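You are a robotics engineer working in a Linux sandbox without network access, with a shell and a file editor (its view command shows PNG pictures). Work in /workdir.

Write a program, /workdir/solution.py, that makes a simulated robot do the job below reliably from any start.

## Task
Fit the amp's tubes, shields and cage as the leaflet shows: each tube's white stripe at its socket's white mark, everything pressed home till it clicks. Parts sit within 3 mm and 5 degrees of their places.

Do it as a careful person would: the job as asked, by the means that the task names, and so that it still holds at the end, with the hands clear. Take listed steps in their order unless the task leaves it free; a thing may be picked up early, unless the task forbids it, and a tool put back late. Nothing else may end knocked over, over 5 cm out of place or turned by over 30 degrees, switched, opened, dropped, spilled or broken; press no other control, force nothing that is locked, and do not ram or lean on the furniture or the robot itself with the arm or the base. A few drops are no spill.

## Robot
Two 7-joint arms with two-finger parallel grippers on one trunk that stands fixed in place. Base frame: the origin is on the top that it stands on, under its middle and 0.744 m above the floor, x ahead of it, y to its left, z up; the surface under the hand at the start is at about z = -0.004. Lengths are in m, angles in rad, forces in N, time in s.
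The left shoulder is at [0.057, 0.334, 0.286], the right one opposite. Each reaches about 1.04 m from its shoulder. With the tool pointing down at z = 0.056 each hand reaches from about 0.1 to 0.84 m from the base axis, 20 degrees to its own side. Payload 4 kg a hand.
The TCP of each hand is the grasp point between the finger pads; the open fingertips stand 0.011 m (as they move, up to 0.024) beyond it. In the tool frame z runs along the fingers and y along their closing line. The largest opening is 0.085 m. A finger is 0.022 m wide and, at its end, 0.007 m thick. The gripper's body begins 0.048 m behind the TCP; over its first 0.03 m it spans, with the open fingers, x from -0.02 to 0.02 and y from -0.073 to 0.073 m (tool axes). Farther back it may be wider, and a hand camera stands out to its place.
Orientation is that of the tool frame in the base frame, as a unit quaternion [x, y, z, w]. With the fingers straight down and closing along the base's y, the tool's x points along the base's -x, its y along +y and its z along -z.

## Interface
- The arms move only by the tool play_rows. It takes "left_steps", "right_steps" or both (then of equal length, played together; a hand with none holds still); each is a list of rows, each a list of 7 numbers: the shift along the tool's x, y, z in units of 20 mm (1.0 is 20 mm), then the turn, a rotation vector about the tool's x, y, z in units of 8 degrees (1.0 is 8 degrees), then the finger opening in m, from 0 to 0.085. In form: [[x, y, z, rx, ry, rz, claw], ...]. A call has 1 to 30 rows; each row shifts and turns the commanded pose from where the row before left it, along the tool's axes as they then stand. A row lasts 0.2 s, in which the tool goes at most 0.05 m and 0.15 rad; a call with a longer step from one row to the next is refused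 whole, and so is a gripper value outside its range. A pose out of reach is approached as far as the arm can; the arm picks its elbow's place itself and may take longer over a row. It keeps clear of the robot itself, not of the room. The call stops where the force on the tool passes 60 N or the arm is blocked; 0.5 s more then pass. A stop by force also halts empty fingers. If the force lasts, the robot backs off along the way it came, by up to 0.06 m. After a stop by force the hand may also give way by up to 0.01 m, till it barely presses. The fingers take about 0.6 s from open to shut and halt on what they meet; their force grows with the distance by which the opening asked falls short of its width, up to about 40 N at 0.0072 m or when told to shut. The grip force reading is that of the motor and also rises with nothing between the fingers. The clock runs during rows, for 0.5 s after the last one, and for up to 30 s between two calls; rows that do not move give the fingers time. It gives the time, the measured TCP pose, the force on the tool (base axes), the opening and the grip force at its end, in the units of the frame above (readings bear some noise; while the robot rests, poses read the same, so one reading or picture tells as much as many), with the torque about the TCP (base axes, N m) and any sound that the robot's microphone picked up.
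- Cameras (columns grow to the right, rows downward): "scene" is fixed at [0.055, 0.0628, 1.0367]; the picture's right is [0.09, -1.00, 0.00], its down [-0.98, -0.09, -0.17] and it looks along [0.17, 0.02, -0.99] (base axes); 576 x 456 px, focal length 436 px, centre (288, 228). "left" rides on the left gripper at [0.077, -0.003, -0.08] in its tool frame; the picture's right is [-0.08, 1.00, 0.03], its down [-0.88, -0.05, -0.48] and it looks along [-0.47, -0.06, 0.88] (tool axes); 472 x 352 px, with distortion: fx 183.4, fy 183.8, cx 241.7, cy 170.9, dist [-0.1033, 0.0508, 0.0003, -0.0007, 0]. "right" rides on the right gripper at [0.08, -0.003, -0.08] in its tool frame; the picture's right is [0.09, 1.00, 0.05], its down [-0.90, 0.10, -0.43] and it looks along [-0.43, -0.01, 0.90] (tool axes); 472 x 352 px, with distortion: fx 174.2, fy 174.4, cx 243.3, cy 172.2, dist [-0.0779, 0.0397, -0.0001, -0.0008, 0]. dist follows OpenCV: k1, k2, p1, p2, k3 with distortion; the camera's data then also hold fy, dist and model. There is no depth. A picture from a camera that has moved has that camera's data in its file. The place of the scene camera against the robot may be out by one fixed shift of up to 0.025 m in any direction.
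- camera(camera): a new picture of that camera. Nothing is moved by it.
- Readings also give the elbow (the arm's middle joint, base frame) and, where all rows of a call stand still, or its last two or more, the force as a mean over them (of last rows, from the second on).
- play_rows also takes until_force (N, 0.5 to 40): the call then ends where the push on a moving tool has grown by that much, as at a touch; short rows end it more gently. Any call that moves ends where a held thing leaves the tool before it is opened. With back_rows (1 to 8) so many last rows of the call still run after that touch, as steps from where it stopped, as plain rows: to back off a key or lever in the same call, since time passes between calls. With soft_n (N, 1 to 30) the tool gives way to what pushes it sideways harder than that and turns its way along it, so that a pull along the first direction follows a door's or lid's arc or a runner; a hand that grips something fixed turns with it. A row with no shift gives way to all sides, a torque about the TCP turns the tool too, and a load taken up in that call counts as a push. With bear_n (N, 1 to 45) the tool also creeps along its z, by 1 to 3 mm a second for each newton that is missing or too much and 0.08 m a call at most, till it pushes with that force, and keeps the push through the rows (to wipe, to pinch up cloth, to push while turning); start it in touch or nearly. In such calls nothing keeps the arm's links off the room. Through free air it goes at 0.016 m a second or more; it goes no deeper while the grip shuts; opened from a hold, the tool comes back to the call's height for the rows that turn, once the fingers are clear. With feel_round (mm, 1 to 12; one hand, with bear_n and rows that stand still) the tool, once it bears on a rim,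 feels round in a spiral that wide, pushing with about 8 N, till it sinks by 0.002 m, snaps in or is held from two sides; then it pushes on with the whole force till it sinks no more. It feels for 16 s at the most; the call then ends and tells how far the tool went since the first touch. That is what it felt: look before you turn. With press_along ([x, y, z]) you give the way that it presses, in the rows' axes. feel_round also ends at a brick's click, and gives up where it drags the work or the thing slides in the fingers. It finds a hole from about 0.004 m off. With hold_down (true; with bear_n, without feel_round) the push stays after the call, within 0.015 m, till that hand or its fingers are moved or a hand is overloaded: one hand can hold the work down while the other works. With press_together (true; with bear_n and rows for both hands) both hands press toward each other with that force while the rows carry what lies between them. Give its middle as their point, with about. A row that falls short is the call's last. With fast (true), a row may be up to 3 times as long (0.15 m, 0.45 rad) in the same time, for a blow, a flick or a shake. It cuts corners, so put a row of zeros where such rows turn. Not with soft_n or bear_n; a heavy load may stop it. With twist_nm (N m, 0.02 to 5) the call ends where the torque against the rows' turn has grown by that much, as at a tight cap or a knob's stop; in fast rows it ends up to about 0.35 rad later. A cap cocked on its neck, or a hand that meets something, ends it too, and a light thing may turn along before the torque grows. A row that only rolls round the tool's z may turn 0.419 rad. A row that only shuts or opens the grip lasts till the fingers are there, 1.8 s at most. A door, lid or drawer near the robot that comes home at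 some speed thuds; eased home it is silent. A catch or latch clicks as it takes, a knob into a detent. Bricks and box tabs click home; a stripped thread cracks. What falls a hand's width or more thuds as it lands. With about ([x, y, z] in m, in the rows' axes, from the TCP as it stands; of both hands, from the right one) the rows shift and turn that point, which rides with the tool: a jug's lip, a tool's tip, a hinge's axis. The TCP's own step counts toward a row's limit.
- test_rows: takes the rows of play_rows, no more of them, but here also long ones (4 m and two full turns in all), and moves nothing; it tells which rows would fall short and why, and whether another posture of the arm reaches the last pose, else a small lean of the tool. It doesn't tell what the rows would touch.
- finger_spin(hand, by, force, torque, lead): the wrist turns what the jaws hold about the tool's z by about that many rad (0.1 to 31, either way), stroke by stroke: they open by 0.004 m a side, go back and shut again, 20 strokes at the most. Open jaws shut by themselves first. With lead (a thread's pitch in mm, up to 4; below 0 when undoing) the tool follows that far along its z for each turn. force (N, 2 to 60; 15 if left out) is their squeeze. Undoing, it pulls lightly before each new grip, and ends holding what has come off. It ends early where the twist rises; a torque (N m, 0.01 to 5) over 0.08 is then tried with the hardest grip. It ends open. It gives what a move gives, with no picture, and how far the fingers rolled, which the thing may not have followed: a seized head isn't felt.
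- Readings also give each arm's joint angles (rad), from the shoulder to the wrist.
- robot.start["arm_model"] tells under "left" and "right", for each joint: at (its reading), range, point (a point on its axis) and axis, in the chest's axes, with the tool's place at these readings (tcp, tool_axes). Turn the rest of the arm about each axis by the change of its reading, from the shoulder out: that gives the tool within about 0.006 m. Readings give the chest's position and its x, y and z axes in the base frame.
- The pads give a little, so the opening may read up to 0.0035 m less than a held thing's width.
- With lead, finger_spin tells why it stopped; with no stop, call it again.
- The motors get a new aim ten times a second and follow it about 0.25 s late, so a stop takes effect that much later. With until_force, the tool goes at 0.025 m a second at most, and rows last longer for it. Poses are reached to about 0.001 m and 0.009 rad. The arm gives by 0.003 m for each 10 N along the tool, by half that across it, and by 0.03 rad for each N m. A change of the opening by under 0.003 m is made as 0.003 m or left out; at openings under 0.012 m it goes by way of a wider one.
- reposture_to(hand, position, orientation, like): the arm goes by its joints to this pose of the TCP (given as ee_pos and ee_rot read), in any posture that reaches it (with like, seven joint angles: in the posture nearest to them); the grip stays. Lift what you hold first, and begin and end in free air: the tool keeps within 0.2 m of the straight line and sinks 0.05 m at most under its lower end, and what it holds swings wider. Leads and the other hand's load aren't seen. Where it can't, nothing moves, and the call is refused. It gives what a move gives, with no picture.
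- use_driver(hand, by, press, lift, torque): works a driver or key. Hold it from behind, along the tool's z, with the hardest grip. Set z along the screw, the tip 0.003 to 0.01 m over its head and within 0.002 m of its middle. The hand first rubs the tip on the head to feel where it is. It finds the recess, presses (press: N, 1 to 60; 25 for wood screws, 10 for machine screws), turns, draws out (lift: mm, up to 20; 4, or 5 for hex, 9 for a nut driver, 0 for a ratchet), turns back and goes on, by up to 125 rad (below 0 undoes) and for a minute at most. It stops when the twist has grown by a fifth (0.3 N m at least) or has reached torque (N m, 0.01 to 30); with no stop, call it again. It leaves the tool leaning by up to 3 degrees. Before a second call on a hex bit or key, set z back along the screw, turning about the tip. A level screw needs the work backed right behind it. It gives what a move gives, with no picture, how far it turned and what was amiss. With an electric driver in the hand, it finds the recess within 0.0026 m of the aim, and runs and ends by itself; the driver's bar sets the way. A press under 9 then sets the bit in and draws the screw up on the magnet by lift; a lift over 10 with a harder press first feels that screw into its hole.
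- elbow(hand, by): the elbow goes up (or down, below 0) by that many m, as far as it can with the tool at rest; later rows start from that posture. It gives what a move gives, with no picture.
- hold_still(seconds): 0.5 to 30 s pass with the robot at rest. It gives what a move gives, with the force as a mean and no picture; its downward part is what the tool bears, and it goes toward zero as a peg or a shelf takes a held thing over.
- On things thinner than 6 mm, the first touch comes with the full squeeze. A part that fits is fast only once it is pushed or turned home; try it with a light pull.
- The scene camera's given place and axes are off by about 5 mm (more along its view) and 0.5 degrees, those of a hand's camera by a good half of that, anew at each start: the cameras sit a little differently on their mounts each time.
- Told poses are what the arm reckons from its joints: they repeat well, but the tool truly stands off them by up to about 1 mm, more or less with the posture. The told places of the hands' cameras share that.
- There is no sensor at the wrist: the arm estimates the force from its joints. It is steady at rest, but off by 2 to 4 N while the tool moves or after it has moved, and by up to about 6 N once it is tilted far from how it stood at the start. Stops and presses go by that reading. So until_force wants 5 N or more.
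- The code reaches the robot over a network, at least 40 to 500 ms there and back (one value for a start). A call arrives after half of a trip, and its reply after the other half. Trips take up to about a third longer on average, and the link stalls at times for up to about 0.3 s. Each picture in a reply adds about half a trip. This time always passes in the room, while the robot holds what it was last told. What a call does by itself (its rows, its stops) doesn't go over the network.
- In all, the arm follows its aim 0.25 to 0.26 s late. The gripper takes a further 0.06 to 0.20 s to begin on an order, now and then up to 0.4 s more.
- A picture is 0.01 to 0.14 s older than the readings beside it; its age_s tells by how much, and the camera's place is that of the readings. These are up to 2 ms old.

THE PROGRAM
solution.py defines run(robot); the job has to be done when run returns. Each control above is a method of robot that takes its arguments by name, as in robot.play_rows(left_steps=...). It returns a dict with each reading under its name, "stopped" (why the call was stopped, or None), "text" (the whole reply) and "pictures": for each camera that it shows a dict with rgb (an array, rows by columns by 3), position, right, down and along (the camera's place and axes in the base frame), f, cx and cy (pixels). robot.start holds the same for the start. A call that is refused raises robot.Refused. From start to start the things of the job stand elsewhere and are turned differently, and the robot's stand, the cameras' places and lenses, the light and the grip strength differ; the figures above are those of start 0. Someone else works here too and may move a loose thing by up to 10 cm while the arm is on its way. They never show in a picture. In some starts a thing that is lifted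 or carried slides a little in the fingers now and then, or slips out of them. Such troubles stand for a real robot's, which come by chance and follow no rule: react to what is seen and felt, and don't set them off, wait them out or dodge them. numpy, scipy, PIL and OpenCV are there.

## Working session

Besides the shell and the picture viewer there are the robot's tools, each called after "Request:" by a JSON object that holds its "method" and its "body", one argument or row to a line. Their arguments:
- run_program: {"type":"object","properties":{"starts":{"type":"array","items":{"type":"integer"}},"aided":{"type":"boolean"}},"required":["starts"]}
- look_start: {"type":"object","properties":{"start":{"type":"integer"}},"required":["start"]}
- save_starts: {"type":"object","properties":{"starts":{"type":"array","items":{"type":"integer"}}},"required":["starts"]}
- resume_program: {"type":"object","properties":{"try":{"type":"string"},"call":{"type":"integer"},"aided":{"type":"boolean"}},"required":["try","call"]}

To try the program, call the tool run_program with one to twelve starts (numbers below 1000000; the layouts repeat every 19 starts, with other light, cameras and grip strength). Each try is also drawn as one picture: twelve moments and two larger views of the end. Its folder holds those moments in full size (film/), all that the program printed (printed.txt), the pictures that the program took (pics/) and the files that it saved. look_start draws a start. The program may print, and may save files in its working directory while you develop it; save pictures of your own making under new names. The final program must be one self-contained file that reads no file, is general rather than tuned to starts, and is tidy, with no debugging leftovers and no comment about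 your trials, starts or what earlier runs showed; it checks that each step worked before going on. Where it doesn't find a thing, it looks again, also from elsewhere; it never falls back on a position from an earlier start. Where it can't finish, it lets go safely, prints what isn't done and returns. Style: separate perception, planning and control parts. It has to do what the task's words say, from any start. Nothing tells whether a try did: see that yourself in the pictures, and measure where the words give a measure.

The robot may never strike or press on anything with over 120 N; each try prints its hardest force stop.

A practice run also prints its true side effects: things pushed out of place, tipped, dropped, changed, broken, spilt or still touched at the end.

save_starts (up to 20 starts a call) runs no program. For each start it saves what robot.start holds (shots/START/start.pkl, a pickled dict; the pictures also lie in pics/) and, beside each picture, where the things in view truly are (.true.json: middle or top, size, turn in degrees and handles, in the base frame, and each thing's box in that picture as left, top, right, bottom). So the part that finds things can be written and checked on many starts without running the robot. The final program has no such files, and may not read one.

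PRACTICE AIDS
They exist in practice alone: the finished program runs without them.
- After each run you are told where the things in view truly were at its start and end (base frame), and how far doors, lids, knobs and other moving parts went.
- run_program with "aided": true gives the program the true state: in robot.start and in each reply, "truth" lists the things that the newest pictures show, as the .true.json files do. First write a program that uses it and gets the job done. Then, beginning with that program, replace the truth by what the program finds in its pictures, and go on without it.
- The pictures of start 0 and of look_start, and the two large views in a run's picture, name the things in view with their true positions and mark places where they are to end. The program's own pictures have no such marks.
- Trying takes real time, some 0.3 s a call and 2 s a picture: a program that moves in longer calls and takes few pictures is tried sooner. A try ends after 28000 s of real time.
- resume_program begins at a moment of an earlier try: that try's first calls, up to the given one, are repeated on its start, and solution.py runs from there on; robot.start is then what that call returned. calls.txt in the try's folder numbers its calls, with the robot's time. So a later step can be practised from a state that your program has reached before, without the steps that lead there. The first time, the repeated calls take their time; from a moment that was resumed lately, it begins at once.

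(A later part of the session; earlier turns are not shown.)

View /workdir/v/sheet0.png

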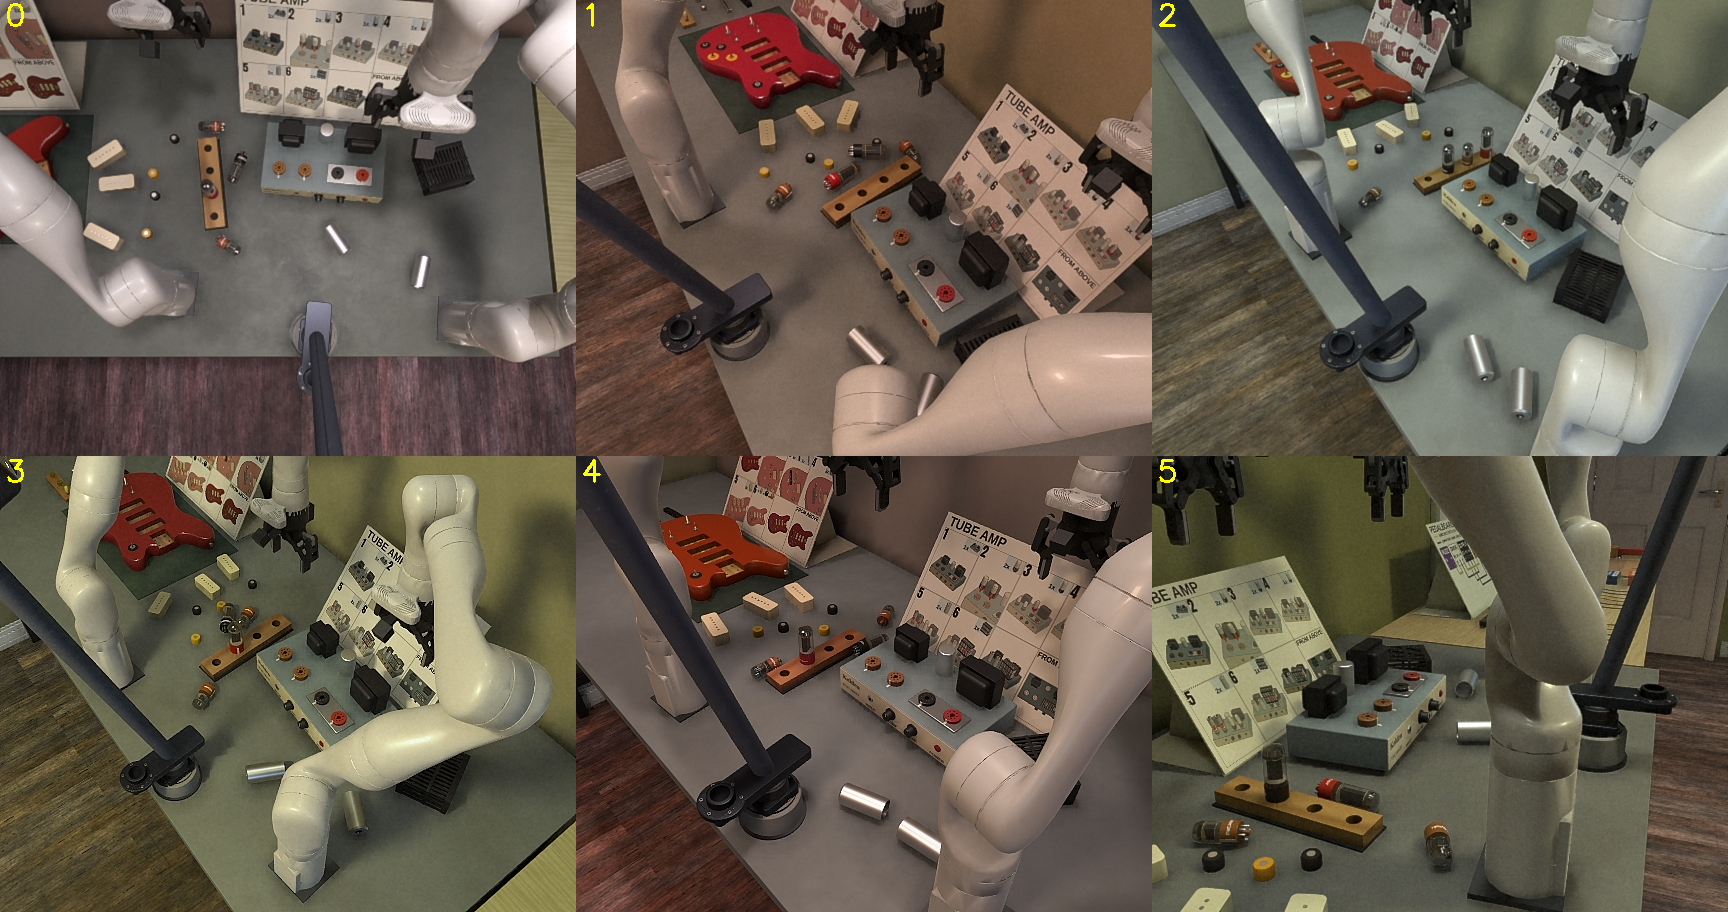

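View /workdir/v/sheet1.png

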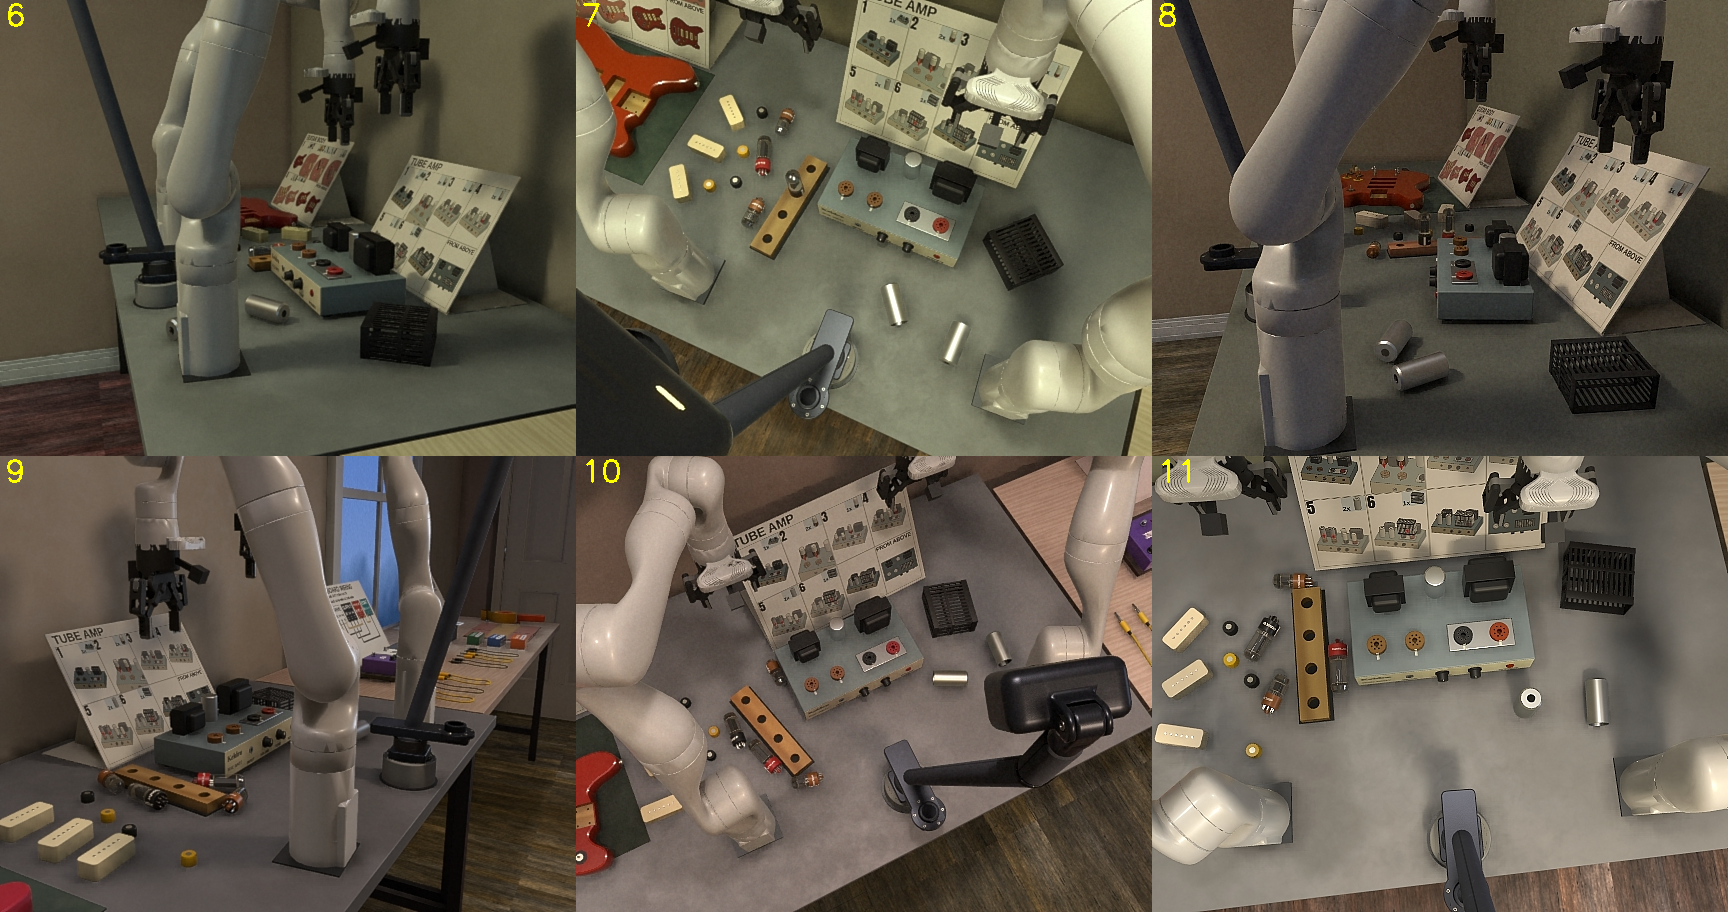

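View /workdir/v/sheet2.png

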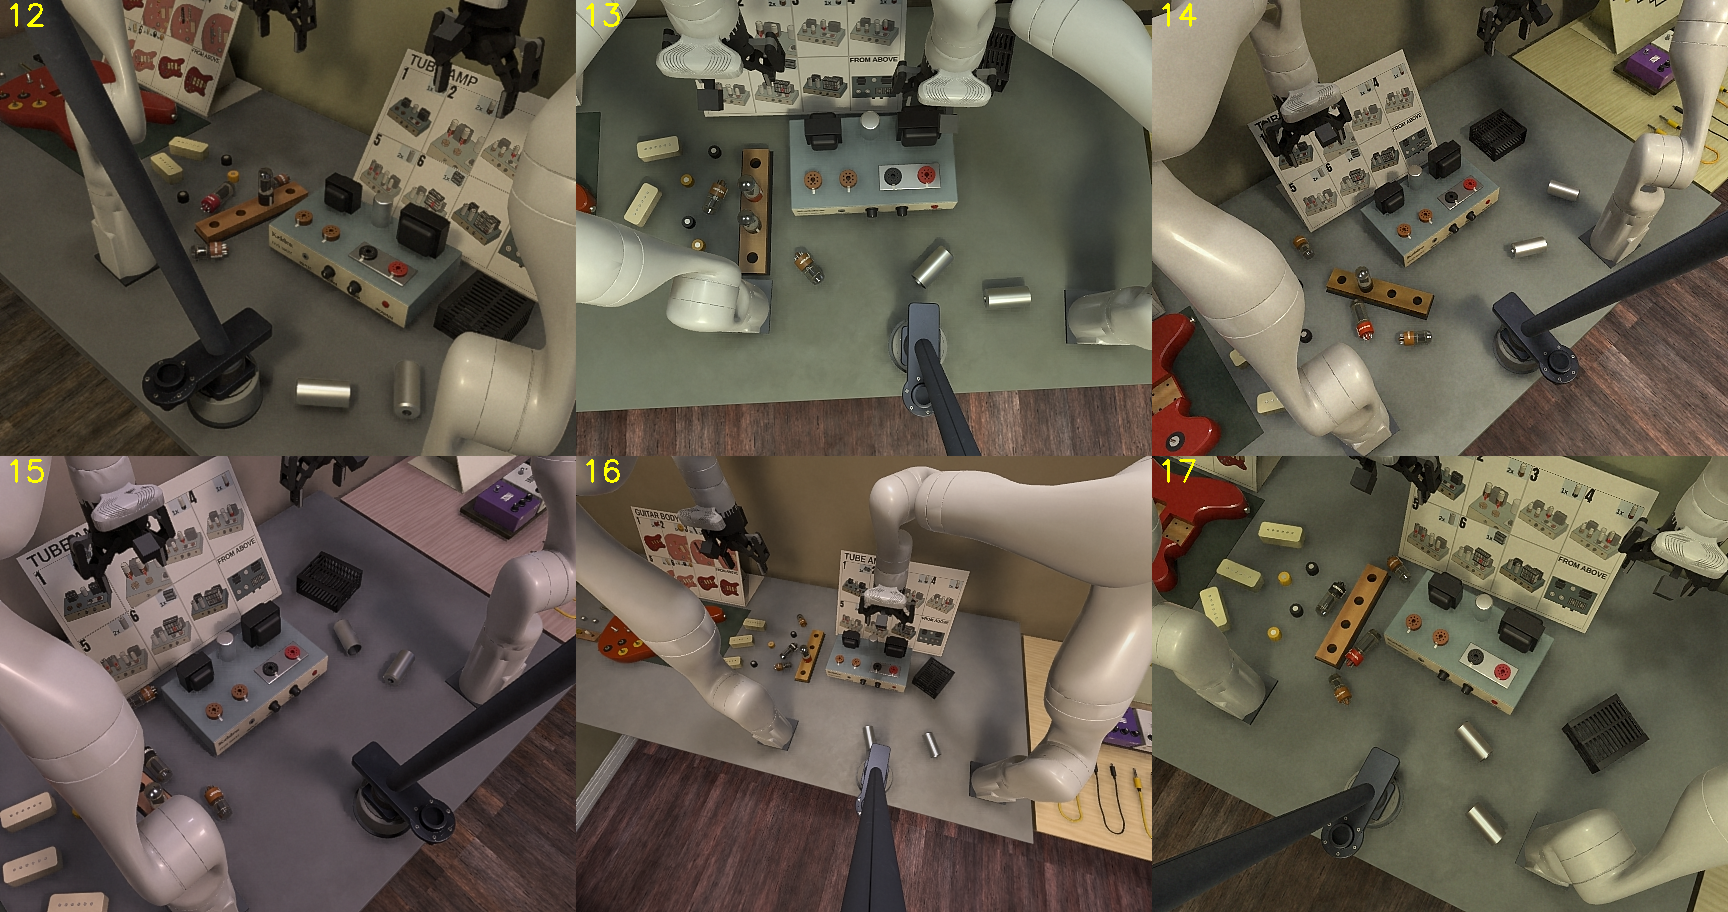

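```bash
cd /workdir; pip list 2>/dev/null; which gcc g++ cc clang; python3 --version; lscpu | head -20
cat > solution.py <<'E'
import numpy as np, time, os, sys
from scipy.spatial.transform import Rotation as Rot
def run(robot):
    st=dict(robot.start)
    print(os.getcwd(), os.listdir('.'), sys.version, os.cpu_count())
    try: print(os.listdir('/workdir'))
    except Exception as e: print(e)
    def pose(h): return np.array(st[h+'_ee_pos']), Rot.from_quat(st[h+'_ee_rot']).as_matrix()
    def move(h,p,R,w=0.085):
        p0,R0=pose(h); p=np.array(p,float)
        rv=Rot.from_matrix(R0.T@R).as_rotvec()
        n=int(max(1,np.ceil(np.linalg.norm(p-p0)/0.045),np.ceil(np.linalg.norm(rv)/0.14)))
        rows=[];Rc=R0
        for i in range(n):
            rows.append(list(Rc.T@(p-p0)/n/0.02)+list(np.degrees(rv/n)/8)+[w])
            Rc=Rc@Rot.from_rotvec(rv/n).as_matrix()
        for i in range(0,n,30):
            t=time.time()
            r=robot.play_rows(**{h+'_steps':[[float(x) for x in a] for a in rows[i:i+30]]})
            st.update(r)
        print(h,p,r[h+'_ee_pos'],r['stopped'],list(r['pictures']),r['t'],time.time()-t,r[h+'_joint angles'])
        return r
    D=np.diag([-1.,1,-1])
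    def ori(yaw=0,pitch=0): return Rot.from_euler('z',yaw,degrees=True).as_matrix()@Rot.from_euler('y',-pitch,degrees=True).as_matrix()@D
    def snap(h):
        t=time.time(); r=robot.camera(camera=h); print('cam',time.time()-t, list(r)); return r
    r=move('right',[0.48,0.0,0.28],ori(0,20)); print(r['text']); r=snap('right'); print(r['text'])
    move('right',[0.55,0.1,0.23],ori(0,35)); snap('right')
    move('right',[0.55,-0.07,0.23],ori(0,35)); snap('right')
    move('right',[0.52,-0.07,0.17],ori(0,25)); snap('right')
    move('right',[0.52,0.1,0.17],ori(0,25)); snap('right')
    move('right',[0.38,0.07,0.15],ori(0,0)); snap('right')
    move('right',[0.36,0.07,0.10],ori(0,0)); snap('right')
    move('right',[0.36,-0.05,0.10],ori(0,0)); snap('right')
    move('right',[0.36,-0.05,0.18],ori(0,0)); 
    move('right',[0.42,-0.27,0.12],ori(0,0)); snap('right')
    move('right',[0.42,-0.27,0.12],ori(90,20)); snap('right')
    move('right',[0.42,-0.27,0.12],ori(-90,20)); snap('right')
    move('right',[0.25,-0.2,0.15],ori(0,0)); snap('right')
    move('right',[0.235,-0.033,0.08],ori(0,0)); snap('right')
    move('left',[0.38,0.28,0.2],ori(0,0)); snap('left')
    move('left',[0.48,0.296,0.07],ori(0,0)); snap('left')
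    move('left',[0.48,0.296,0.14],ori(0,0))
    move('left',[0.40,0.22,0.14],ori(0,0)); snap('left')
    move('left',[0.20,0.22,0.14],ori(0,0))
    move('left',[0.20,0.22,0.07],ori(0,0)); snap('left')
    snap('scene')
E
```

```text
Python 3.13.15which: no gcc in (/usr/local/sbin:/usr/local/bin:/usr/sbin:/usr/bin:/sbin:/bin)
which: no g++ in (/usr/local/sbin:/usr/local/bin:/usr/sbin:/usr/bin:/sbin:/bin)
which: no cc in (/usr/local/sbin:/usr/local/bin:/usr/sbin:/usr/bin:/sbin:/bin)
which: no clang in (/usr/local/sbin:/usr/local/bin:/usr/sbin:/usr/bin:/sbin:/bin)
bash: lscpu: command not found
```

Request:
{"method": "run_program", "body": {
  "starts": [0],
  "aided": true
}}

```text
start 0: the program ran to its end; ended at 44 s after 38 calls; force stops 0; side effects: none; picture: runs/003_start0/film.png
truly, at the start (base frame, m): preamp tube middle [0.184, 0.22, 0.01], turned -36.0 degrees; preamp tube middle [0.474, 0.296, 0.01], turned 171.0 degrees; power tube middle [0.377, 0.22, 0.011], turned -109.0 degrees; rectifier tube middle [0.305, 0.272, 0.052], turned 63.0 degrees; tube shield middle [0.223, -0.033, 0.014], turned 39.0 degrees; tube shield middle [0.166, -0.234, 0.014], turned -9.0 degrees; tube cage middle [0.417, -0.272, 0.021], turned 110.0 degrees; black tone knob middle [0.437, 0.385, 0.004], turned -61.0 degrees; amp chassis middle [0.394, 0.014, 0.057], turned -90.0 degrees; tube holder middle [0.332, 0.278, 0.007], turned -78.0 degrees; gold volume knob middle [0.343, 0.424, 0.004], turned -95.0 degrees; leaflet middle [0.619, 0.025, 0.126], turned -90.0 degrees; black tone knob middle [0.288, 0.412, 0.004], turned -110.0 degrees; soapbar pickup middle [0.376, 0.541, 0.011], turned 41.0 degrees; soapbar pickup middle [0.307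, 0.501, 0.011], turned 13.0 degrees
truly, at the end (base frame, m): preamp tube middle [0.184, 0.22, 0.01], turned -36.0 degrees; preamp tube middle [0.474, 0.296, 0.01], turned 171.0 degrees; power tube middle [0.377, 0.22, 0.011], turned -109.0 degrees; rectifier tube middle [0.305, 0.272, 0.052], turned 63.0 degrees; tube shield middle [0.223, -0.033, 0.014], turned 39.0 degrees; tube shield middle [0.166, -0.234, 0.014], turned -9.0 degrees; tube cage middle [0.417, -0.272, 0.021], turned 110.0 degrees; amp chassis middle [0.394, 0.014, 0.057], turned -90.0 degrees; tube holder middle [0.332, 0.278, 0.007], turned -78.0 degrees; gold volume knob middle [0.194, 0.417, 0.004], turned -122.0 degrees; black tone knob middle [0.288, 0.412, 0.004], turned -110.0 degrees; gold volume knob middle [0.343, 0.424, 0.004], turned -95.0 degrees; black tone knob middle [0.437, 0.385, 0.004], turned -61.0 degrees; soapbar pickup middle [0.176, 0.515, 0.011], turned -21.0 degrees; soapbar pickup middle [0.307, 0.501, 0.011], turned 13.0 degrees; leaflet middle [0.619, 0.025, 0.126], turned -90.0 degrees
.3598, -0.0503, 0.1012] None [] 14.6 0.6878640651702881 [0.449, 0.56, -0.419, 1.918, 0.323, 0.726, 2.089]
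cam 0.4159810543060303 ['stopped', 'text', 'taken', 'truth', 'pictures']
right [ 0.36 -0.05  0.18] [0.3601, -0.0487, 0.1797] None [] 16.2 0.6608192920684814 [0.394, 0.438, -0.492, 1.803, 0.244, 0.965, 2.154]
right [ 0.42 -0.27  0.12] [0.4193, -0.271, 0.1195] None [] 18.2 0.9899637699127197 [-0.155, 0.445, -0.417, 2.042, 0.271, 0.707, 2.71]
cam 0.4732484817504883 ['stopped', 'text', 'taken', 'truth', 'pictures']
right [ 0.42 -0.27  0.12] [0.4195, -0.2696, 0.1208] None [] 22.4 1.9379386901855469 [-0.616, 1.817, -2.347, 2.094, 1.388, 2.047, 3.063]
cam 0.5260999202728271 ['stopped', 'text', 'taken', 'truth', 'pictures']
right [ 0.42 -0.27  0.12] [0.4197, -0.2697, 0.1207] None [] 27.8 2.5430779457092285 [-0.356, 1.143, -1.52, 1.939, 1.192, 1.726, 0.035]
cam 0.9436228275299072 ['stopped', 'text', 'taken', 'truth', 'pictures']
right [ 0.25 -0.2   0.15] [0.2491, -0.2001, 0.1494] None [] 31.2 1.488654613494873 [-0.255, 1.267, -2.091, 2.37, 0.99, 1.684, 0.915]
cam 0.41606664657592773 ['stopped', 'text', 'taken', 'truth', 'pictures']
right [ 0.235 -0.033  0.08 ] [0.2353, -0.0324, 0.079] None [] 33.3 0.8390429019927979 [0.229, 1.36, -1.71, 2.121, 1.309, 1.58, 0.775]
cam 0.47168660163879395 ['stopped', 'text', 'taken', 'truth', 'pictures']
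left [0.38 0.28 0.2 ] [0.3806, 0.2804, 0.1998] None [] 35.8 1.089132308959961 [-0.836, 0.6, -1.452, 2.018, 0.665, 1.141, 2.234]
cam 0.43169260025024414 ['stopped', 'text', 'taken', 'truth', 'pictures']
left [0.48  0.296 0.07 ] [0.4803, 0.2953, 0.0702] None [] 37.8 0.8054265975952148 [-0.578, 0.92, -1.087, 1.888, 0.991, 1.0, 2.169]
cam 0.4162168502807617 ['stopped', 'text', 'taken', 'truth', 'pictures']
left [0.48  0.296 0.14 ] [0.4793, 0.2959, 0.1399] None [] 39.4 0.7004084587097168 [-0.637, 0.813, -1.199, 1.822, 0.848, 1.129, 2.272]
left [0.4  0.22 0.14] [0.399, 0.2203, 0.1403] None [] 40.7 0.8165395259857178 [-0.496, 0.695, -1.229, 2.025, 0.798, 1.014, 2.005]
cam 0.4484260082244873 ['stopped', 'text', 'taken', 'truth', 'pictures']
left [0.2  0.22 0.14] [0.2008, 0.2217, 0.1402] None [] 42.7 0.9396259784698486 [-0.686, 0.384, -1.63, 2.51, 0.585, 0.744, 1.745]
left [0.2  0.22 0.07] [0.2013, 0.22, 0.1256] None [] 43.7 0.520625114440918 [-0.552, 0.452, -1.536, 2.532, 0.707, 0.726, 1.597]
cam 0.4743156433105469 ['stopped', 'text', 'taken', 'truth', 'pictures']
cam 0.44988393783569336 ['stopped', 'text', 'taken', 'truth', 'pictures']
```

Request:
{"method": "save_starts", "body": {
  "starts": [19,20,21,22,23,24,25,26,27,28,29,30,31,32,33,34,35,36,37,38]
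}}

```text
shots/19: start.pkl, pics/000_scene.true.json, pics/000_right.true.json, pics/000_left.true.json
shots/20: start.pkl, pics/000_scene.true.json, pics/000_right.true.json, pics/000_left.true.json
shots/21: start.pkl, pics/000_scene.true.json, pics/000_right.true.json, pics/000_left.true.json
shots/22: start.pkl, pics/000_scene.true.json, pics/000_right.true.json, pics/000_left.true.json
shots/23: start.pkl, pics/000_scene.true.json, pics/000_right.true.json, pics/000_left.true.json
shots/24: start.pkl, pics/000_scene.true.json, pics/000_right.true.json, pics/000_left.true.json
shots/25: start.pkl, pics/000_scene.true.json, pics/000_right.true.json, pics/000_left.true.json
shots/26: start.pkl, pics/000_scene.true.json, pics/000_right.true.json, pics/000_left.true.json
shots/27: start.pkl, pics/000_scene.true.json, pics/000_right.true.json, pics/000_left.true.json
shots/28: start.pkl, pics/000_scene.true.json, pics/000_right.true.json, pics/000_left.true.json
shots/29: start.pkl, pics/000_scene.true.json, pics/000_right.true.json, pics/000_left.true.json
shots/30: start.pkl, pics/000_scene.true.json, pics/000_right.true.json, pics/000_left.true.json
shots/31: start.pkl, pics/000_scene.true.json, pics/000_right.true.json, pics/000_left.true.json
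shots/32: start.pkl, pics/000_scene.true.json, pics/000_right.true.json, pics/000_left.true.json
shots/33: start.pkl, pics/000_scene.true.json, pics/000_right.true.json, pics/000_left.true.json
shots/34: start.pkl, pics/000_scene.true.json, pics/000_right.true.json, pics/000_left.true.json
shots/35: start.pkl, pics/000_scene.true.json, pics/000_right.true.json, pics/000_left.true.json
shots/36: start.pkl, pics/000_scene.true.json, pics/000_right.true.json, pics/000_left.true.json
shots/37: start.pkl, pics/000_scene.true.json, pics/000_right.true.json, pics/000_left.true.json
shots/38: start.pkl, pics/000_scene.true.json, pics/000_right.true.json, pics/000_left.true.json
```

```bash
cd /workdir; head -c 4500 runs/003_start0/printed.txt; ls runs/003_start0 runs/003_start0/pics | grep -v json | tr '\n' ' '; head -5 runs/003_start0/calls.txt | cut -c1-300
cat > dev/mont.py <<'E'
import sys, cv2, numpy as np, os
# mont.py out scale cols [rot] files...
out,sc,cols=sys.argv[1],float(sys.argv[2]),int(sys.argv[3]); fs=sys.argv[4:]
rot=fs[0]=='rot'
if rot: fs=fs[1:]
ims=[]
for f in fs:
    im=cv2.imread(f)
    if rot and 'scene' not in f: im=im[::-1,::-1]
    if ims: im=cv2.resize(im,ims[0].shape[1::-1],interpolation=cv2.INTER_CUBIC)
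    else: im=cv2.resize(im,None,fx=sc,fy=sc,interpolation=cv2.INTER_CUBIC if sc>1 else cv2.INTER_AREA)
    cv2.putText(im,os.path.basename(f)[:-4],(4,16),0,0.55,(0,255,255),1); ims.append(im)
while len(ims)%cols: ims.append(np.zeros_like(ims[0]))
cv2.imwrite(out,np.vstack([np.hstack(ims[i:i+cols]) for i in range(0,len(ims),cols)]))
E
python3 dev/mont.py v/a.png 2 2 rot $(ls runs/003_start0/pics/*right.png | sed -n 3,6p)
python3 - <<'E'
import json,pickle
for s in (0,19,38,1,20,11,30):
    seen={}
    d=pickle.load(open(f'/workdir/shots/{s}/start.pkl','rb'))
    for c in ('scene','left','right'):
        for t in json.load(open(f'/workdir/shots/{s}/pics/000_{c}.true.json'))['things']:
            seen.setdefault((t['name'],tuple(t['centre'])),(t,[]))[1].append(c[0])
    print('---',s,d['pictures']['scene']['position'],d['pictures']['left']['f'])
    for (n,c),(t,cs) in sorted(seen.items()):
        if 'tube' in n or n in('amp chassis',): print(' ',n,c,t['size'][2],t['yaw'],t['tilt'])
E
```

```text
/workdir/runs/003_start0 ['.link', 'solution.py', 'printed.txt', 'pics'] 3.13.15 (main, Aug  5 2026, 12:25:43) [GCC 15.3.0] 2
['shots', 'solution.py', 'dev', 'v', 'pics', 'start0', 'runs']
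right [0.48 0.   0.28] [0.48, -0.0004, 0.2798] None [] 1.4 0.8246705532073975 [0.613, 0.414, -0.288, 1.503, 0.436, 1.058, 2.091]
t: 1.4
left_ee_pos: [0.5075, 0.3141, 0.3168]
left_ee_rot: [0.0, 1.0, 0.0, 0.0]
left_ft_force: [-0.1, 0.1, 0.0]
left_wrist_torque: [0.0, -0.02, 0.0]
left_width: 0.0853
left_finger_force: 0.0
left_joint angles: [-0.682, 0.688, -1.386, 1.391, 0.675, 1.593, 2.51]
left_elbow: [0.257, 0.5039, 0.6152]
right_ee_pos: [0.48, -0.0004, 0.2798]
right_ee_rot: [0.002, 0.985, -0.003, 0.17]
right_ft_force: [1.3, 3.5, -2.1]
right_wrist_torque: [-0.51, -0.05, -0.29]
right_width: 0.0853
right_finger_force: 0.1
right_joint angles: [0.613, 0.414, -0.288, 1.503, 0.436, 1.058, 2.091]
right_elbow: [0.2, -0.238, 0.672]
right joints allow a turn about the tool's z of: [6.283, -1.047]
chest position: [0.0, 0.0001, 0.2857]
chest axes: [[1.0, 0.0, 0.0], [0.0, 1.0, 0.0], [0.0, 0.0, 1.0]]
cam 0.5382883548736572 ['stopped', 'text', 'taken', 'truth', 'pictures']
taken
right [0.55 0.1  0.23] [0.5502, 0.1004, 0.2318] None [] 3.1 0.7081081867218018 [0.867, 0.641, -0.129, 1.396, 0.777, 0.876, 1.74]
cam 0.4964940547943115 ['stopped', 'text', 'taken', 'truth', 'pictures']
right [ 0.55 -0.07  0.23] [0.551, -0.0691, 0.2293] None [] 5.6 0.9728374481201172 [0.637, 0.389, -0.068, 1.841, 0.806, 0.564, 1.829]
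cam 0.4532794952392578 ['stopped', 'text', 'taken', 'truth', 'pictures']
right [ 0.52 -0.07  0.17] [0.5204, -0.0709, 0.1696] None [] 7.9 0.8192830085754395 [0.541, 0.471, -0.169, 1.843, 0.661, 0.585, 1.95]
cam 0.36772823333740234 ['stopped', 'text', 'taken', 'truth', 'pictures']
right [0.52 0.1  0.17] [0.5197, 0.0997, 0.1696] None [] 9.7 0.78635573387146 [0.813, 0.71, -0.18, 1.389, 0.62, 0.881, 1.843]
cam 0.3910336494445801 ['stopped', 'text', 'taken', 'truth', 'pictures']
right [0.38 0.07 0.15] [0.3802, 0.0698, 0.1509] None [] 11.6 0.8627192974090576 [0.644, 0.661, -0.422, 1.51, 0.307, 1.025, 2.005]
cam 0.4772605895996094 ['stopped', 'text', 'taken', 'truth', 'pictures']
right [0.36 0.07 0.1 ] [0.3588, 0.0701, 0.0987] None [] 13.0 0.5597307682037354 [0.677, 0.719, -0.405, 1.6, 0.335, 0.892, 1.937]
cam 0.36490488052368164 ['stopped', 'text', 'taken', 'truth', 'pictures']
right [ 0.36 -0.05  0.1 ] [0.3598, -0.0503, 0.1012] None [] 14.6 0.6878640651702881 [0.449, 0.56, -0.419, 1.918, 0.323, 0.726, 2.089]
cam 0.4159810543060303 ['stopped', 'text', 'taken', 'truth', 'pictures']
right [ 0.36 -0.05  0.18] [0.3601, -0.0487, 0.1797] None [] 16.2 0.6608192920684814 [0.394, 0.438, -0.492, 1.803, 0.244, 0.965, 2.154]
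right [ 0.42 -0.27  0.12] [0.4193, -0.271, 0.1195] None [] 18.2 0.9899637699127197 [-0.155, 0.445, -0.417, 2.042, 0.271, 0.707, 2.71]
cam 0.4732484817504883 ['stopped', 'text', 'taken', 'truth', 'pictures']
right [ 0.42 -0.27  0.12] [0.4195, -0.2696, 0.1208] None [] 22.4 1.9379386901855469 [-0.616, 1.817, -2.347, 2.094, 1.388, 2.047, 3.063]
cam 0.5260999202728271 ['stopped', 'text', 'taken', 'truth', 'pictures']
right [ 0.42 -0.27  0.12] [0.4197, -0.2697, 0.1207] None [] 27.8 2.5430779457092285 [-0.356, 1.143, -1.52, 1.939, 1.192, 1.726, 0.035]
cam 0.9436228275299072 ['stopped', 'text', 'taken', 'truth', 'pictures']
right [ 0.25 -0.2   0.15] [0.2491, -0.2001, 0.1494] None [] 31.2 1.488654613494873 [-0.255, 1.267, -2.091, 2.37, 0.99, 1.684, 0.915]
cam 0.41606664657592773 ['stopped', 'text', 'taken', 'truth', 'pictures']
right [ 0.235 -0.033  0.08 ] [0.2353, -0.0324, 0.079] None [] 33.3 0.8390429019927979 [0.229, 1.36, -1.71, 2.121, 1.309, 1.58, 0.775]
cam 0.47168660163879395 ['stopped', 'text', 'taken', 'truth', 'pictures']
left [0.38 0.28 0.2 ] [0.3806, 0.2804, 0.1998] None [] 35.8 1.089132308959961 [-0.836, 0.6, -1.452, 2.018, 0.665, 1.141, 2.234]
cam 0.43169260025024414 ['stopped', 'text', 'taken', 'truth', 'pictures']
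left [0.48  0.296 0.07 ] [0.4803, 0.2953, 0.0702] None [] 37.8 0.8054265975952148 [-0.578, 0.92, -1.087, 1.888, 0.991, 1.0, 2.169]
cam 0.4162168502807617 ['stopped', 'text', 'taken', 'truth', 'pictures']
left [0.48  0.296 0.14 ] [0.4793, 0.2959, 0.1399] None [] 39.4 0.7004084587097168 [-0.637, 0.813, -1.199, 1.822, 0.848, 1.129, 2.272]
left [0.4  0.22 0.14] [0.399, 0.2203, 0.1403] None [] 40.7 0.8165395259857178 [-0.496, 0.695, -1.229, 2.025, 0.798, 1.014, 2.005]
cam 0.4484260082244873 ['stopped', 'text', 'taken', 'truth', 'picruns/003_start0: calls.txt film film.png pics printed.txt solution.py  runs/003_start0/pics: 000_left.png 000_right.png 000_scene.png 002_right.png 004_right.png 007_right.png 009_right.png 011_right.png 014_right.png 016_right.png 018_right.png 022_right.png 024_right.png 027_right.png 029_right.png 032_right.png 034_left.png 036_left.png 040_left.png 043_left.png 044_scene.png 1 1.4 s play_rows
2 1.6 s camera
3 3.1 s play_rows
4 3.3 s camera
5 5.6 s play_rows
--- 0 [0.055  0.0628 1.0367] 183.4
  amp chassis (0.394, 0.014, 0.057) 0.122 -90.0 0
  power tube (0.377, 0.22, 0.011) 0.085 -109.0 91
  preamp tube (0.184, 0.22, 0.01) 0.068 -36.0 92
  preamp tube (0.474, 0.296, 0.01) 0.068 171.0 92
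  rectifier tube (0.305, 0.272, 0.052) 0.091 63.0 0
  tube cage (0.417, -0.272, 0.021) 0.1 110.0 90
  tube holder (0.332, 0.278, 0.007) 0.021 -78.0 0
  tube shield (0.166, -0.234, 0.014) 0.073 -9.0 90
  tube shield (0.223, -0.033, 0.014) 0.073 39.0 90
--- 19 [ 0.0912 -0.7599  0.6244] 172.7
  amp chassis (0.394, 0.014, 0.057) 0.122 -90.0 0
  power tube (0.384, 0.221, 0.011) 0.085 -112.0 91
  preamp tube (0.181, 0.217, 0.01) 0.068 -36.0 92
  preamp tube (0.476, 0.305, 0.01) 0.068 171.0 92
  rectifier tube (0.305, 0.272, 0.052) 0.091 63.0 0
  tube cage (0.417, -0.272, 0.021) 0.1 110.0 90
  tube holder (0.332, 0.278, 0.007) 0.021 -78.0 0
  tube shield (0.166, -0.234, 0.014) 0.073 -9.0 90
  tube shield (0.223, -0.033, 0.014) 0.073 39.0 90
--- 38 [ 0.1047 -0.0158  1.0546] 191.2
  amp chassis (0.394, 0.014, 0.057) 0.122 -90.0 0
  power tube (0.384, 0.221, 0.011) 0.085 -112.0 91
  preamp tube (0.182, 0.218, 0.01) 0.068 -36.0 92
  preamp tube (0.475, 0.303, 0.01) 0.068 171.0 92
  rectifier tube (0.305, 0.272, 0.052) 0.091 63.0 0
  tube cage (0.417, -0.272, 0.021) 0.1 111.0 90
  tube holder (0.332, 0.278, 0.007) 0.021 -78.0 0
  tube shield (0.167, -0.234, 0.014) 0.073 -9.0 90
  tube shield (0.223, -0.033, 0.014) 0.073 39.0 90
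--- 1 [-0.0433 -0.466   0.8751] 196.5
  amp chassis (0.362, -0.094, 0.063) 0.133 -96.0 0
  power tube (0.457, 0.225, 0.012) 0.092 55.0 91
  preamp tube (0.22, 0.229, 0.011) 0.073 -82.0 92
  preamp tube (0.535, 0.165, 0.011) 0.073 -16.0 92
  rectifier tube (0.364, 0.195, 0.013) 0.099 87.0 91
  tube cage (0.337, -0.325, 0.024) 0.109 167.0 90
  tube holder (0.398, 0.124, 0.008) 0.023 -87.0 0
  tube shield (0.168, -0.172, 0.015) 0.079 -83.0 90
  tube shield (0.191, -0.298, 0.015) 0.079 30.0 90
--- 20 [-0.3651 -0.8514  1.4482] 184.9
  amp chassis (0.362, -0.094, 0.063) 0.133 -96.0 0
  power tube (0.445, 0.204, 0.012) 0.092 35.0 91
  preamp tube (0.222, 0.229, 0.011) 0.073 -82.0 92
  preamp tube (0.537, 0.164, 0.011) 0.073 -16.0 92
  rectifier tube (0.374, 0.19, 0.013) 0.099 -80.0 91
  tube cage (0.337, -0.325, 0.024) 0.109 167.0 90
  tube holder (0.398, 0.124, 0.008) 0.023 -87.0 0
  tube shield (0.191, -0.298, 0.015) 0.079 30.0 90
--- 11 [0.0178 0.0395 1.0687] 184.6
  amp chassis (0.363, 0.005, 0.061) 0.134 -88.0 0
  power tube (0.376, 0.326, 0.01) 0.093 -129.0 91
  preamp tube (0.271, 0.305, 0.009) 0.074 53.0 92
  preamp tube (0.483, 0.269, 0.009) 0.074 156.0 92
  rectifier tube (0.314, 0.19, 0.011) 0.101 -95.0 91
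  tube cage (0.443, -0.293, 0.022) 0.11 79.0 90
  tube holder (0.342, 0.24, 0.006) 0.023 -88.0 0
  tube shield (0.214, -0.263, 0.014) 0.08 -4.0 90
  tube shield (0.216, -0.136, 0.034) 0.08 -70.0 0
--- 30 [-0.0619  0.1325  1.0353] 231.1
  amp chassis (0.363, 0.005, 0.061) 0.134 -88.0 0
  power tube (0.373, 0.328, 0.01) 0.093 -129.0 91
  preamp tube (0.271, 0.305, 0.009) 0.074 53.0 92
  preamp tube (0.483, 0.27, 0.009) 0.074 162.0 92
  rectifier tube (0.306, 0.19, 0.011) 0.101 -95.0 91
  tube cage (0.443, -0.293, 0.022) 0.11 79.0 90
  tube holder (0.342, 0.24, 0.006) 0.023 -88.0 0
  tube shield (0.214, -0.263, 0.014) 0.08 -4.0 90
  tube shield (0.216, -0.136, 0.034) 0.08 -70.0 0
```

View /workdir/v/a.png

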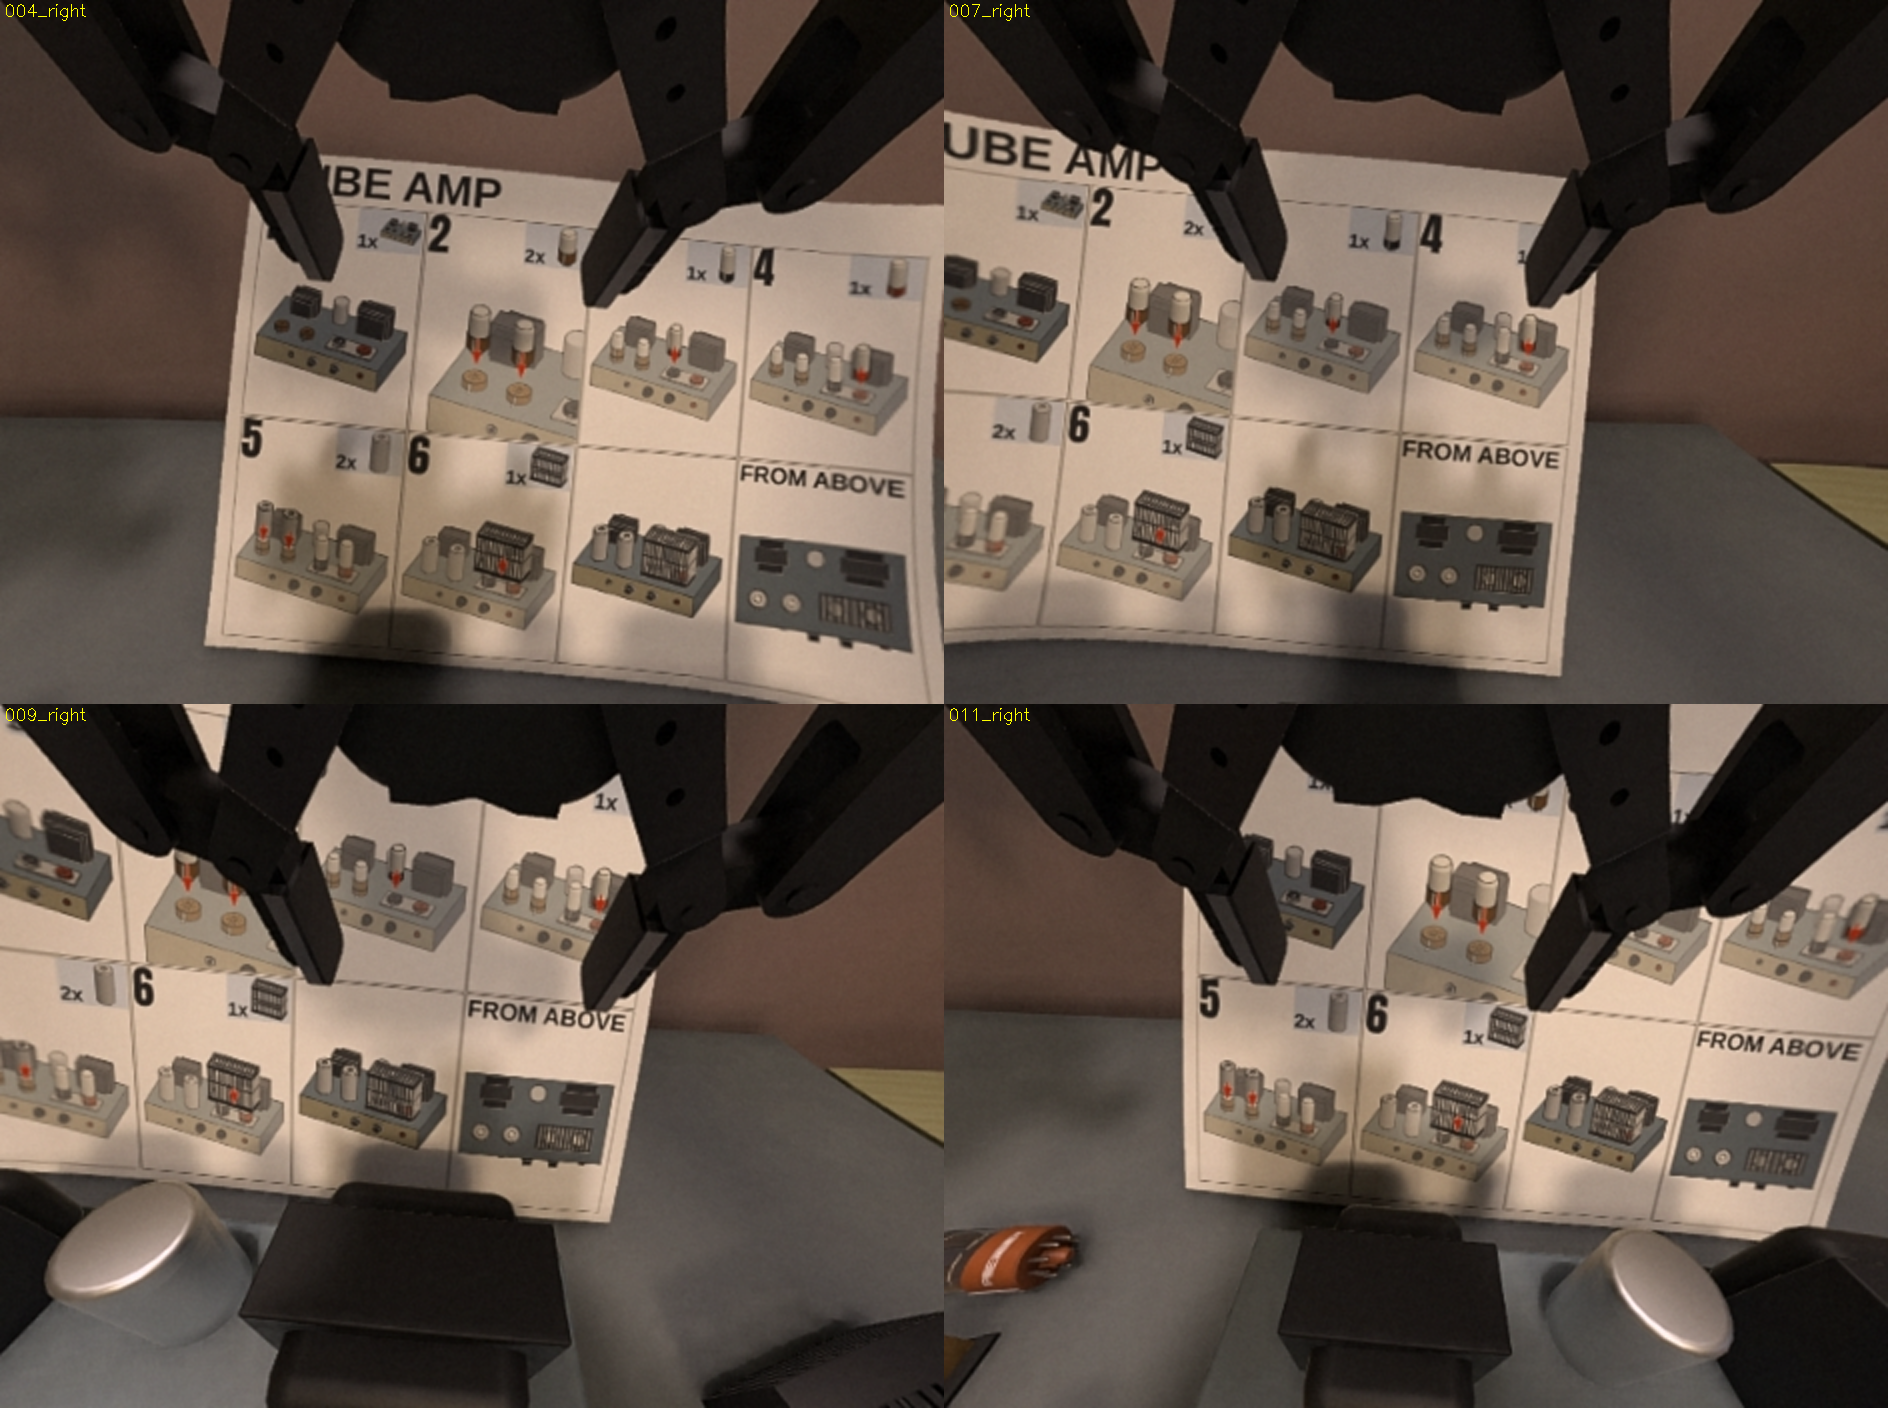

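```bash
cd /workdir; P=runs/003_start0/pics; python3 dev/mont.py v/a.png 2 2 rot $P/014_right.png $P/016_right.png $P/018_right.png $P/032_right.png;  python3 dev/mont.py v/b.png 1.4 3 rot $P/022_right.png $P/024_right.png $P/027_right.png $P/034_left.png $P/036_left.png $P/040_left.png
```

```text
(no output)
```

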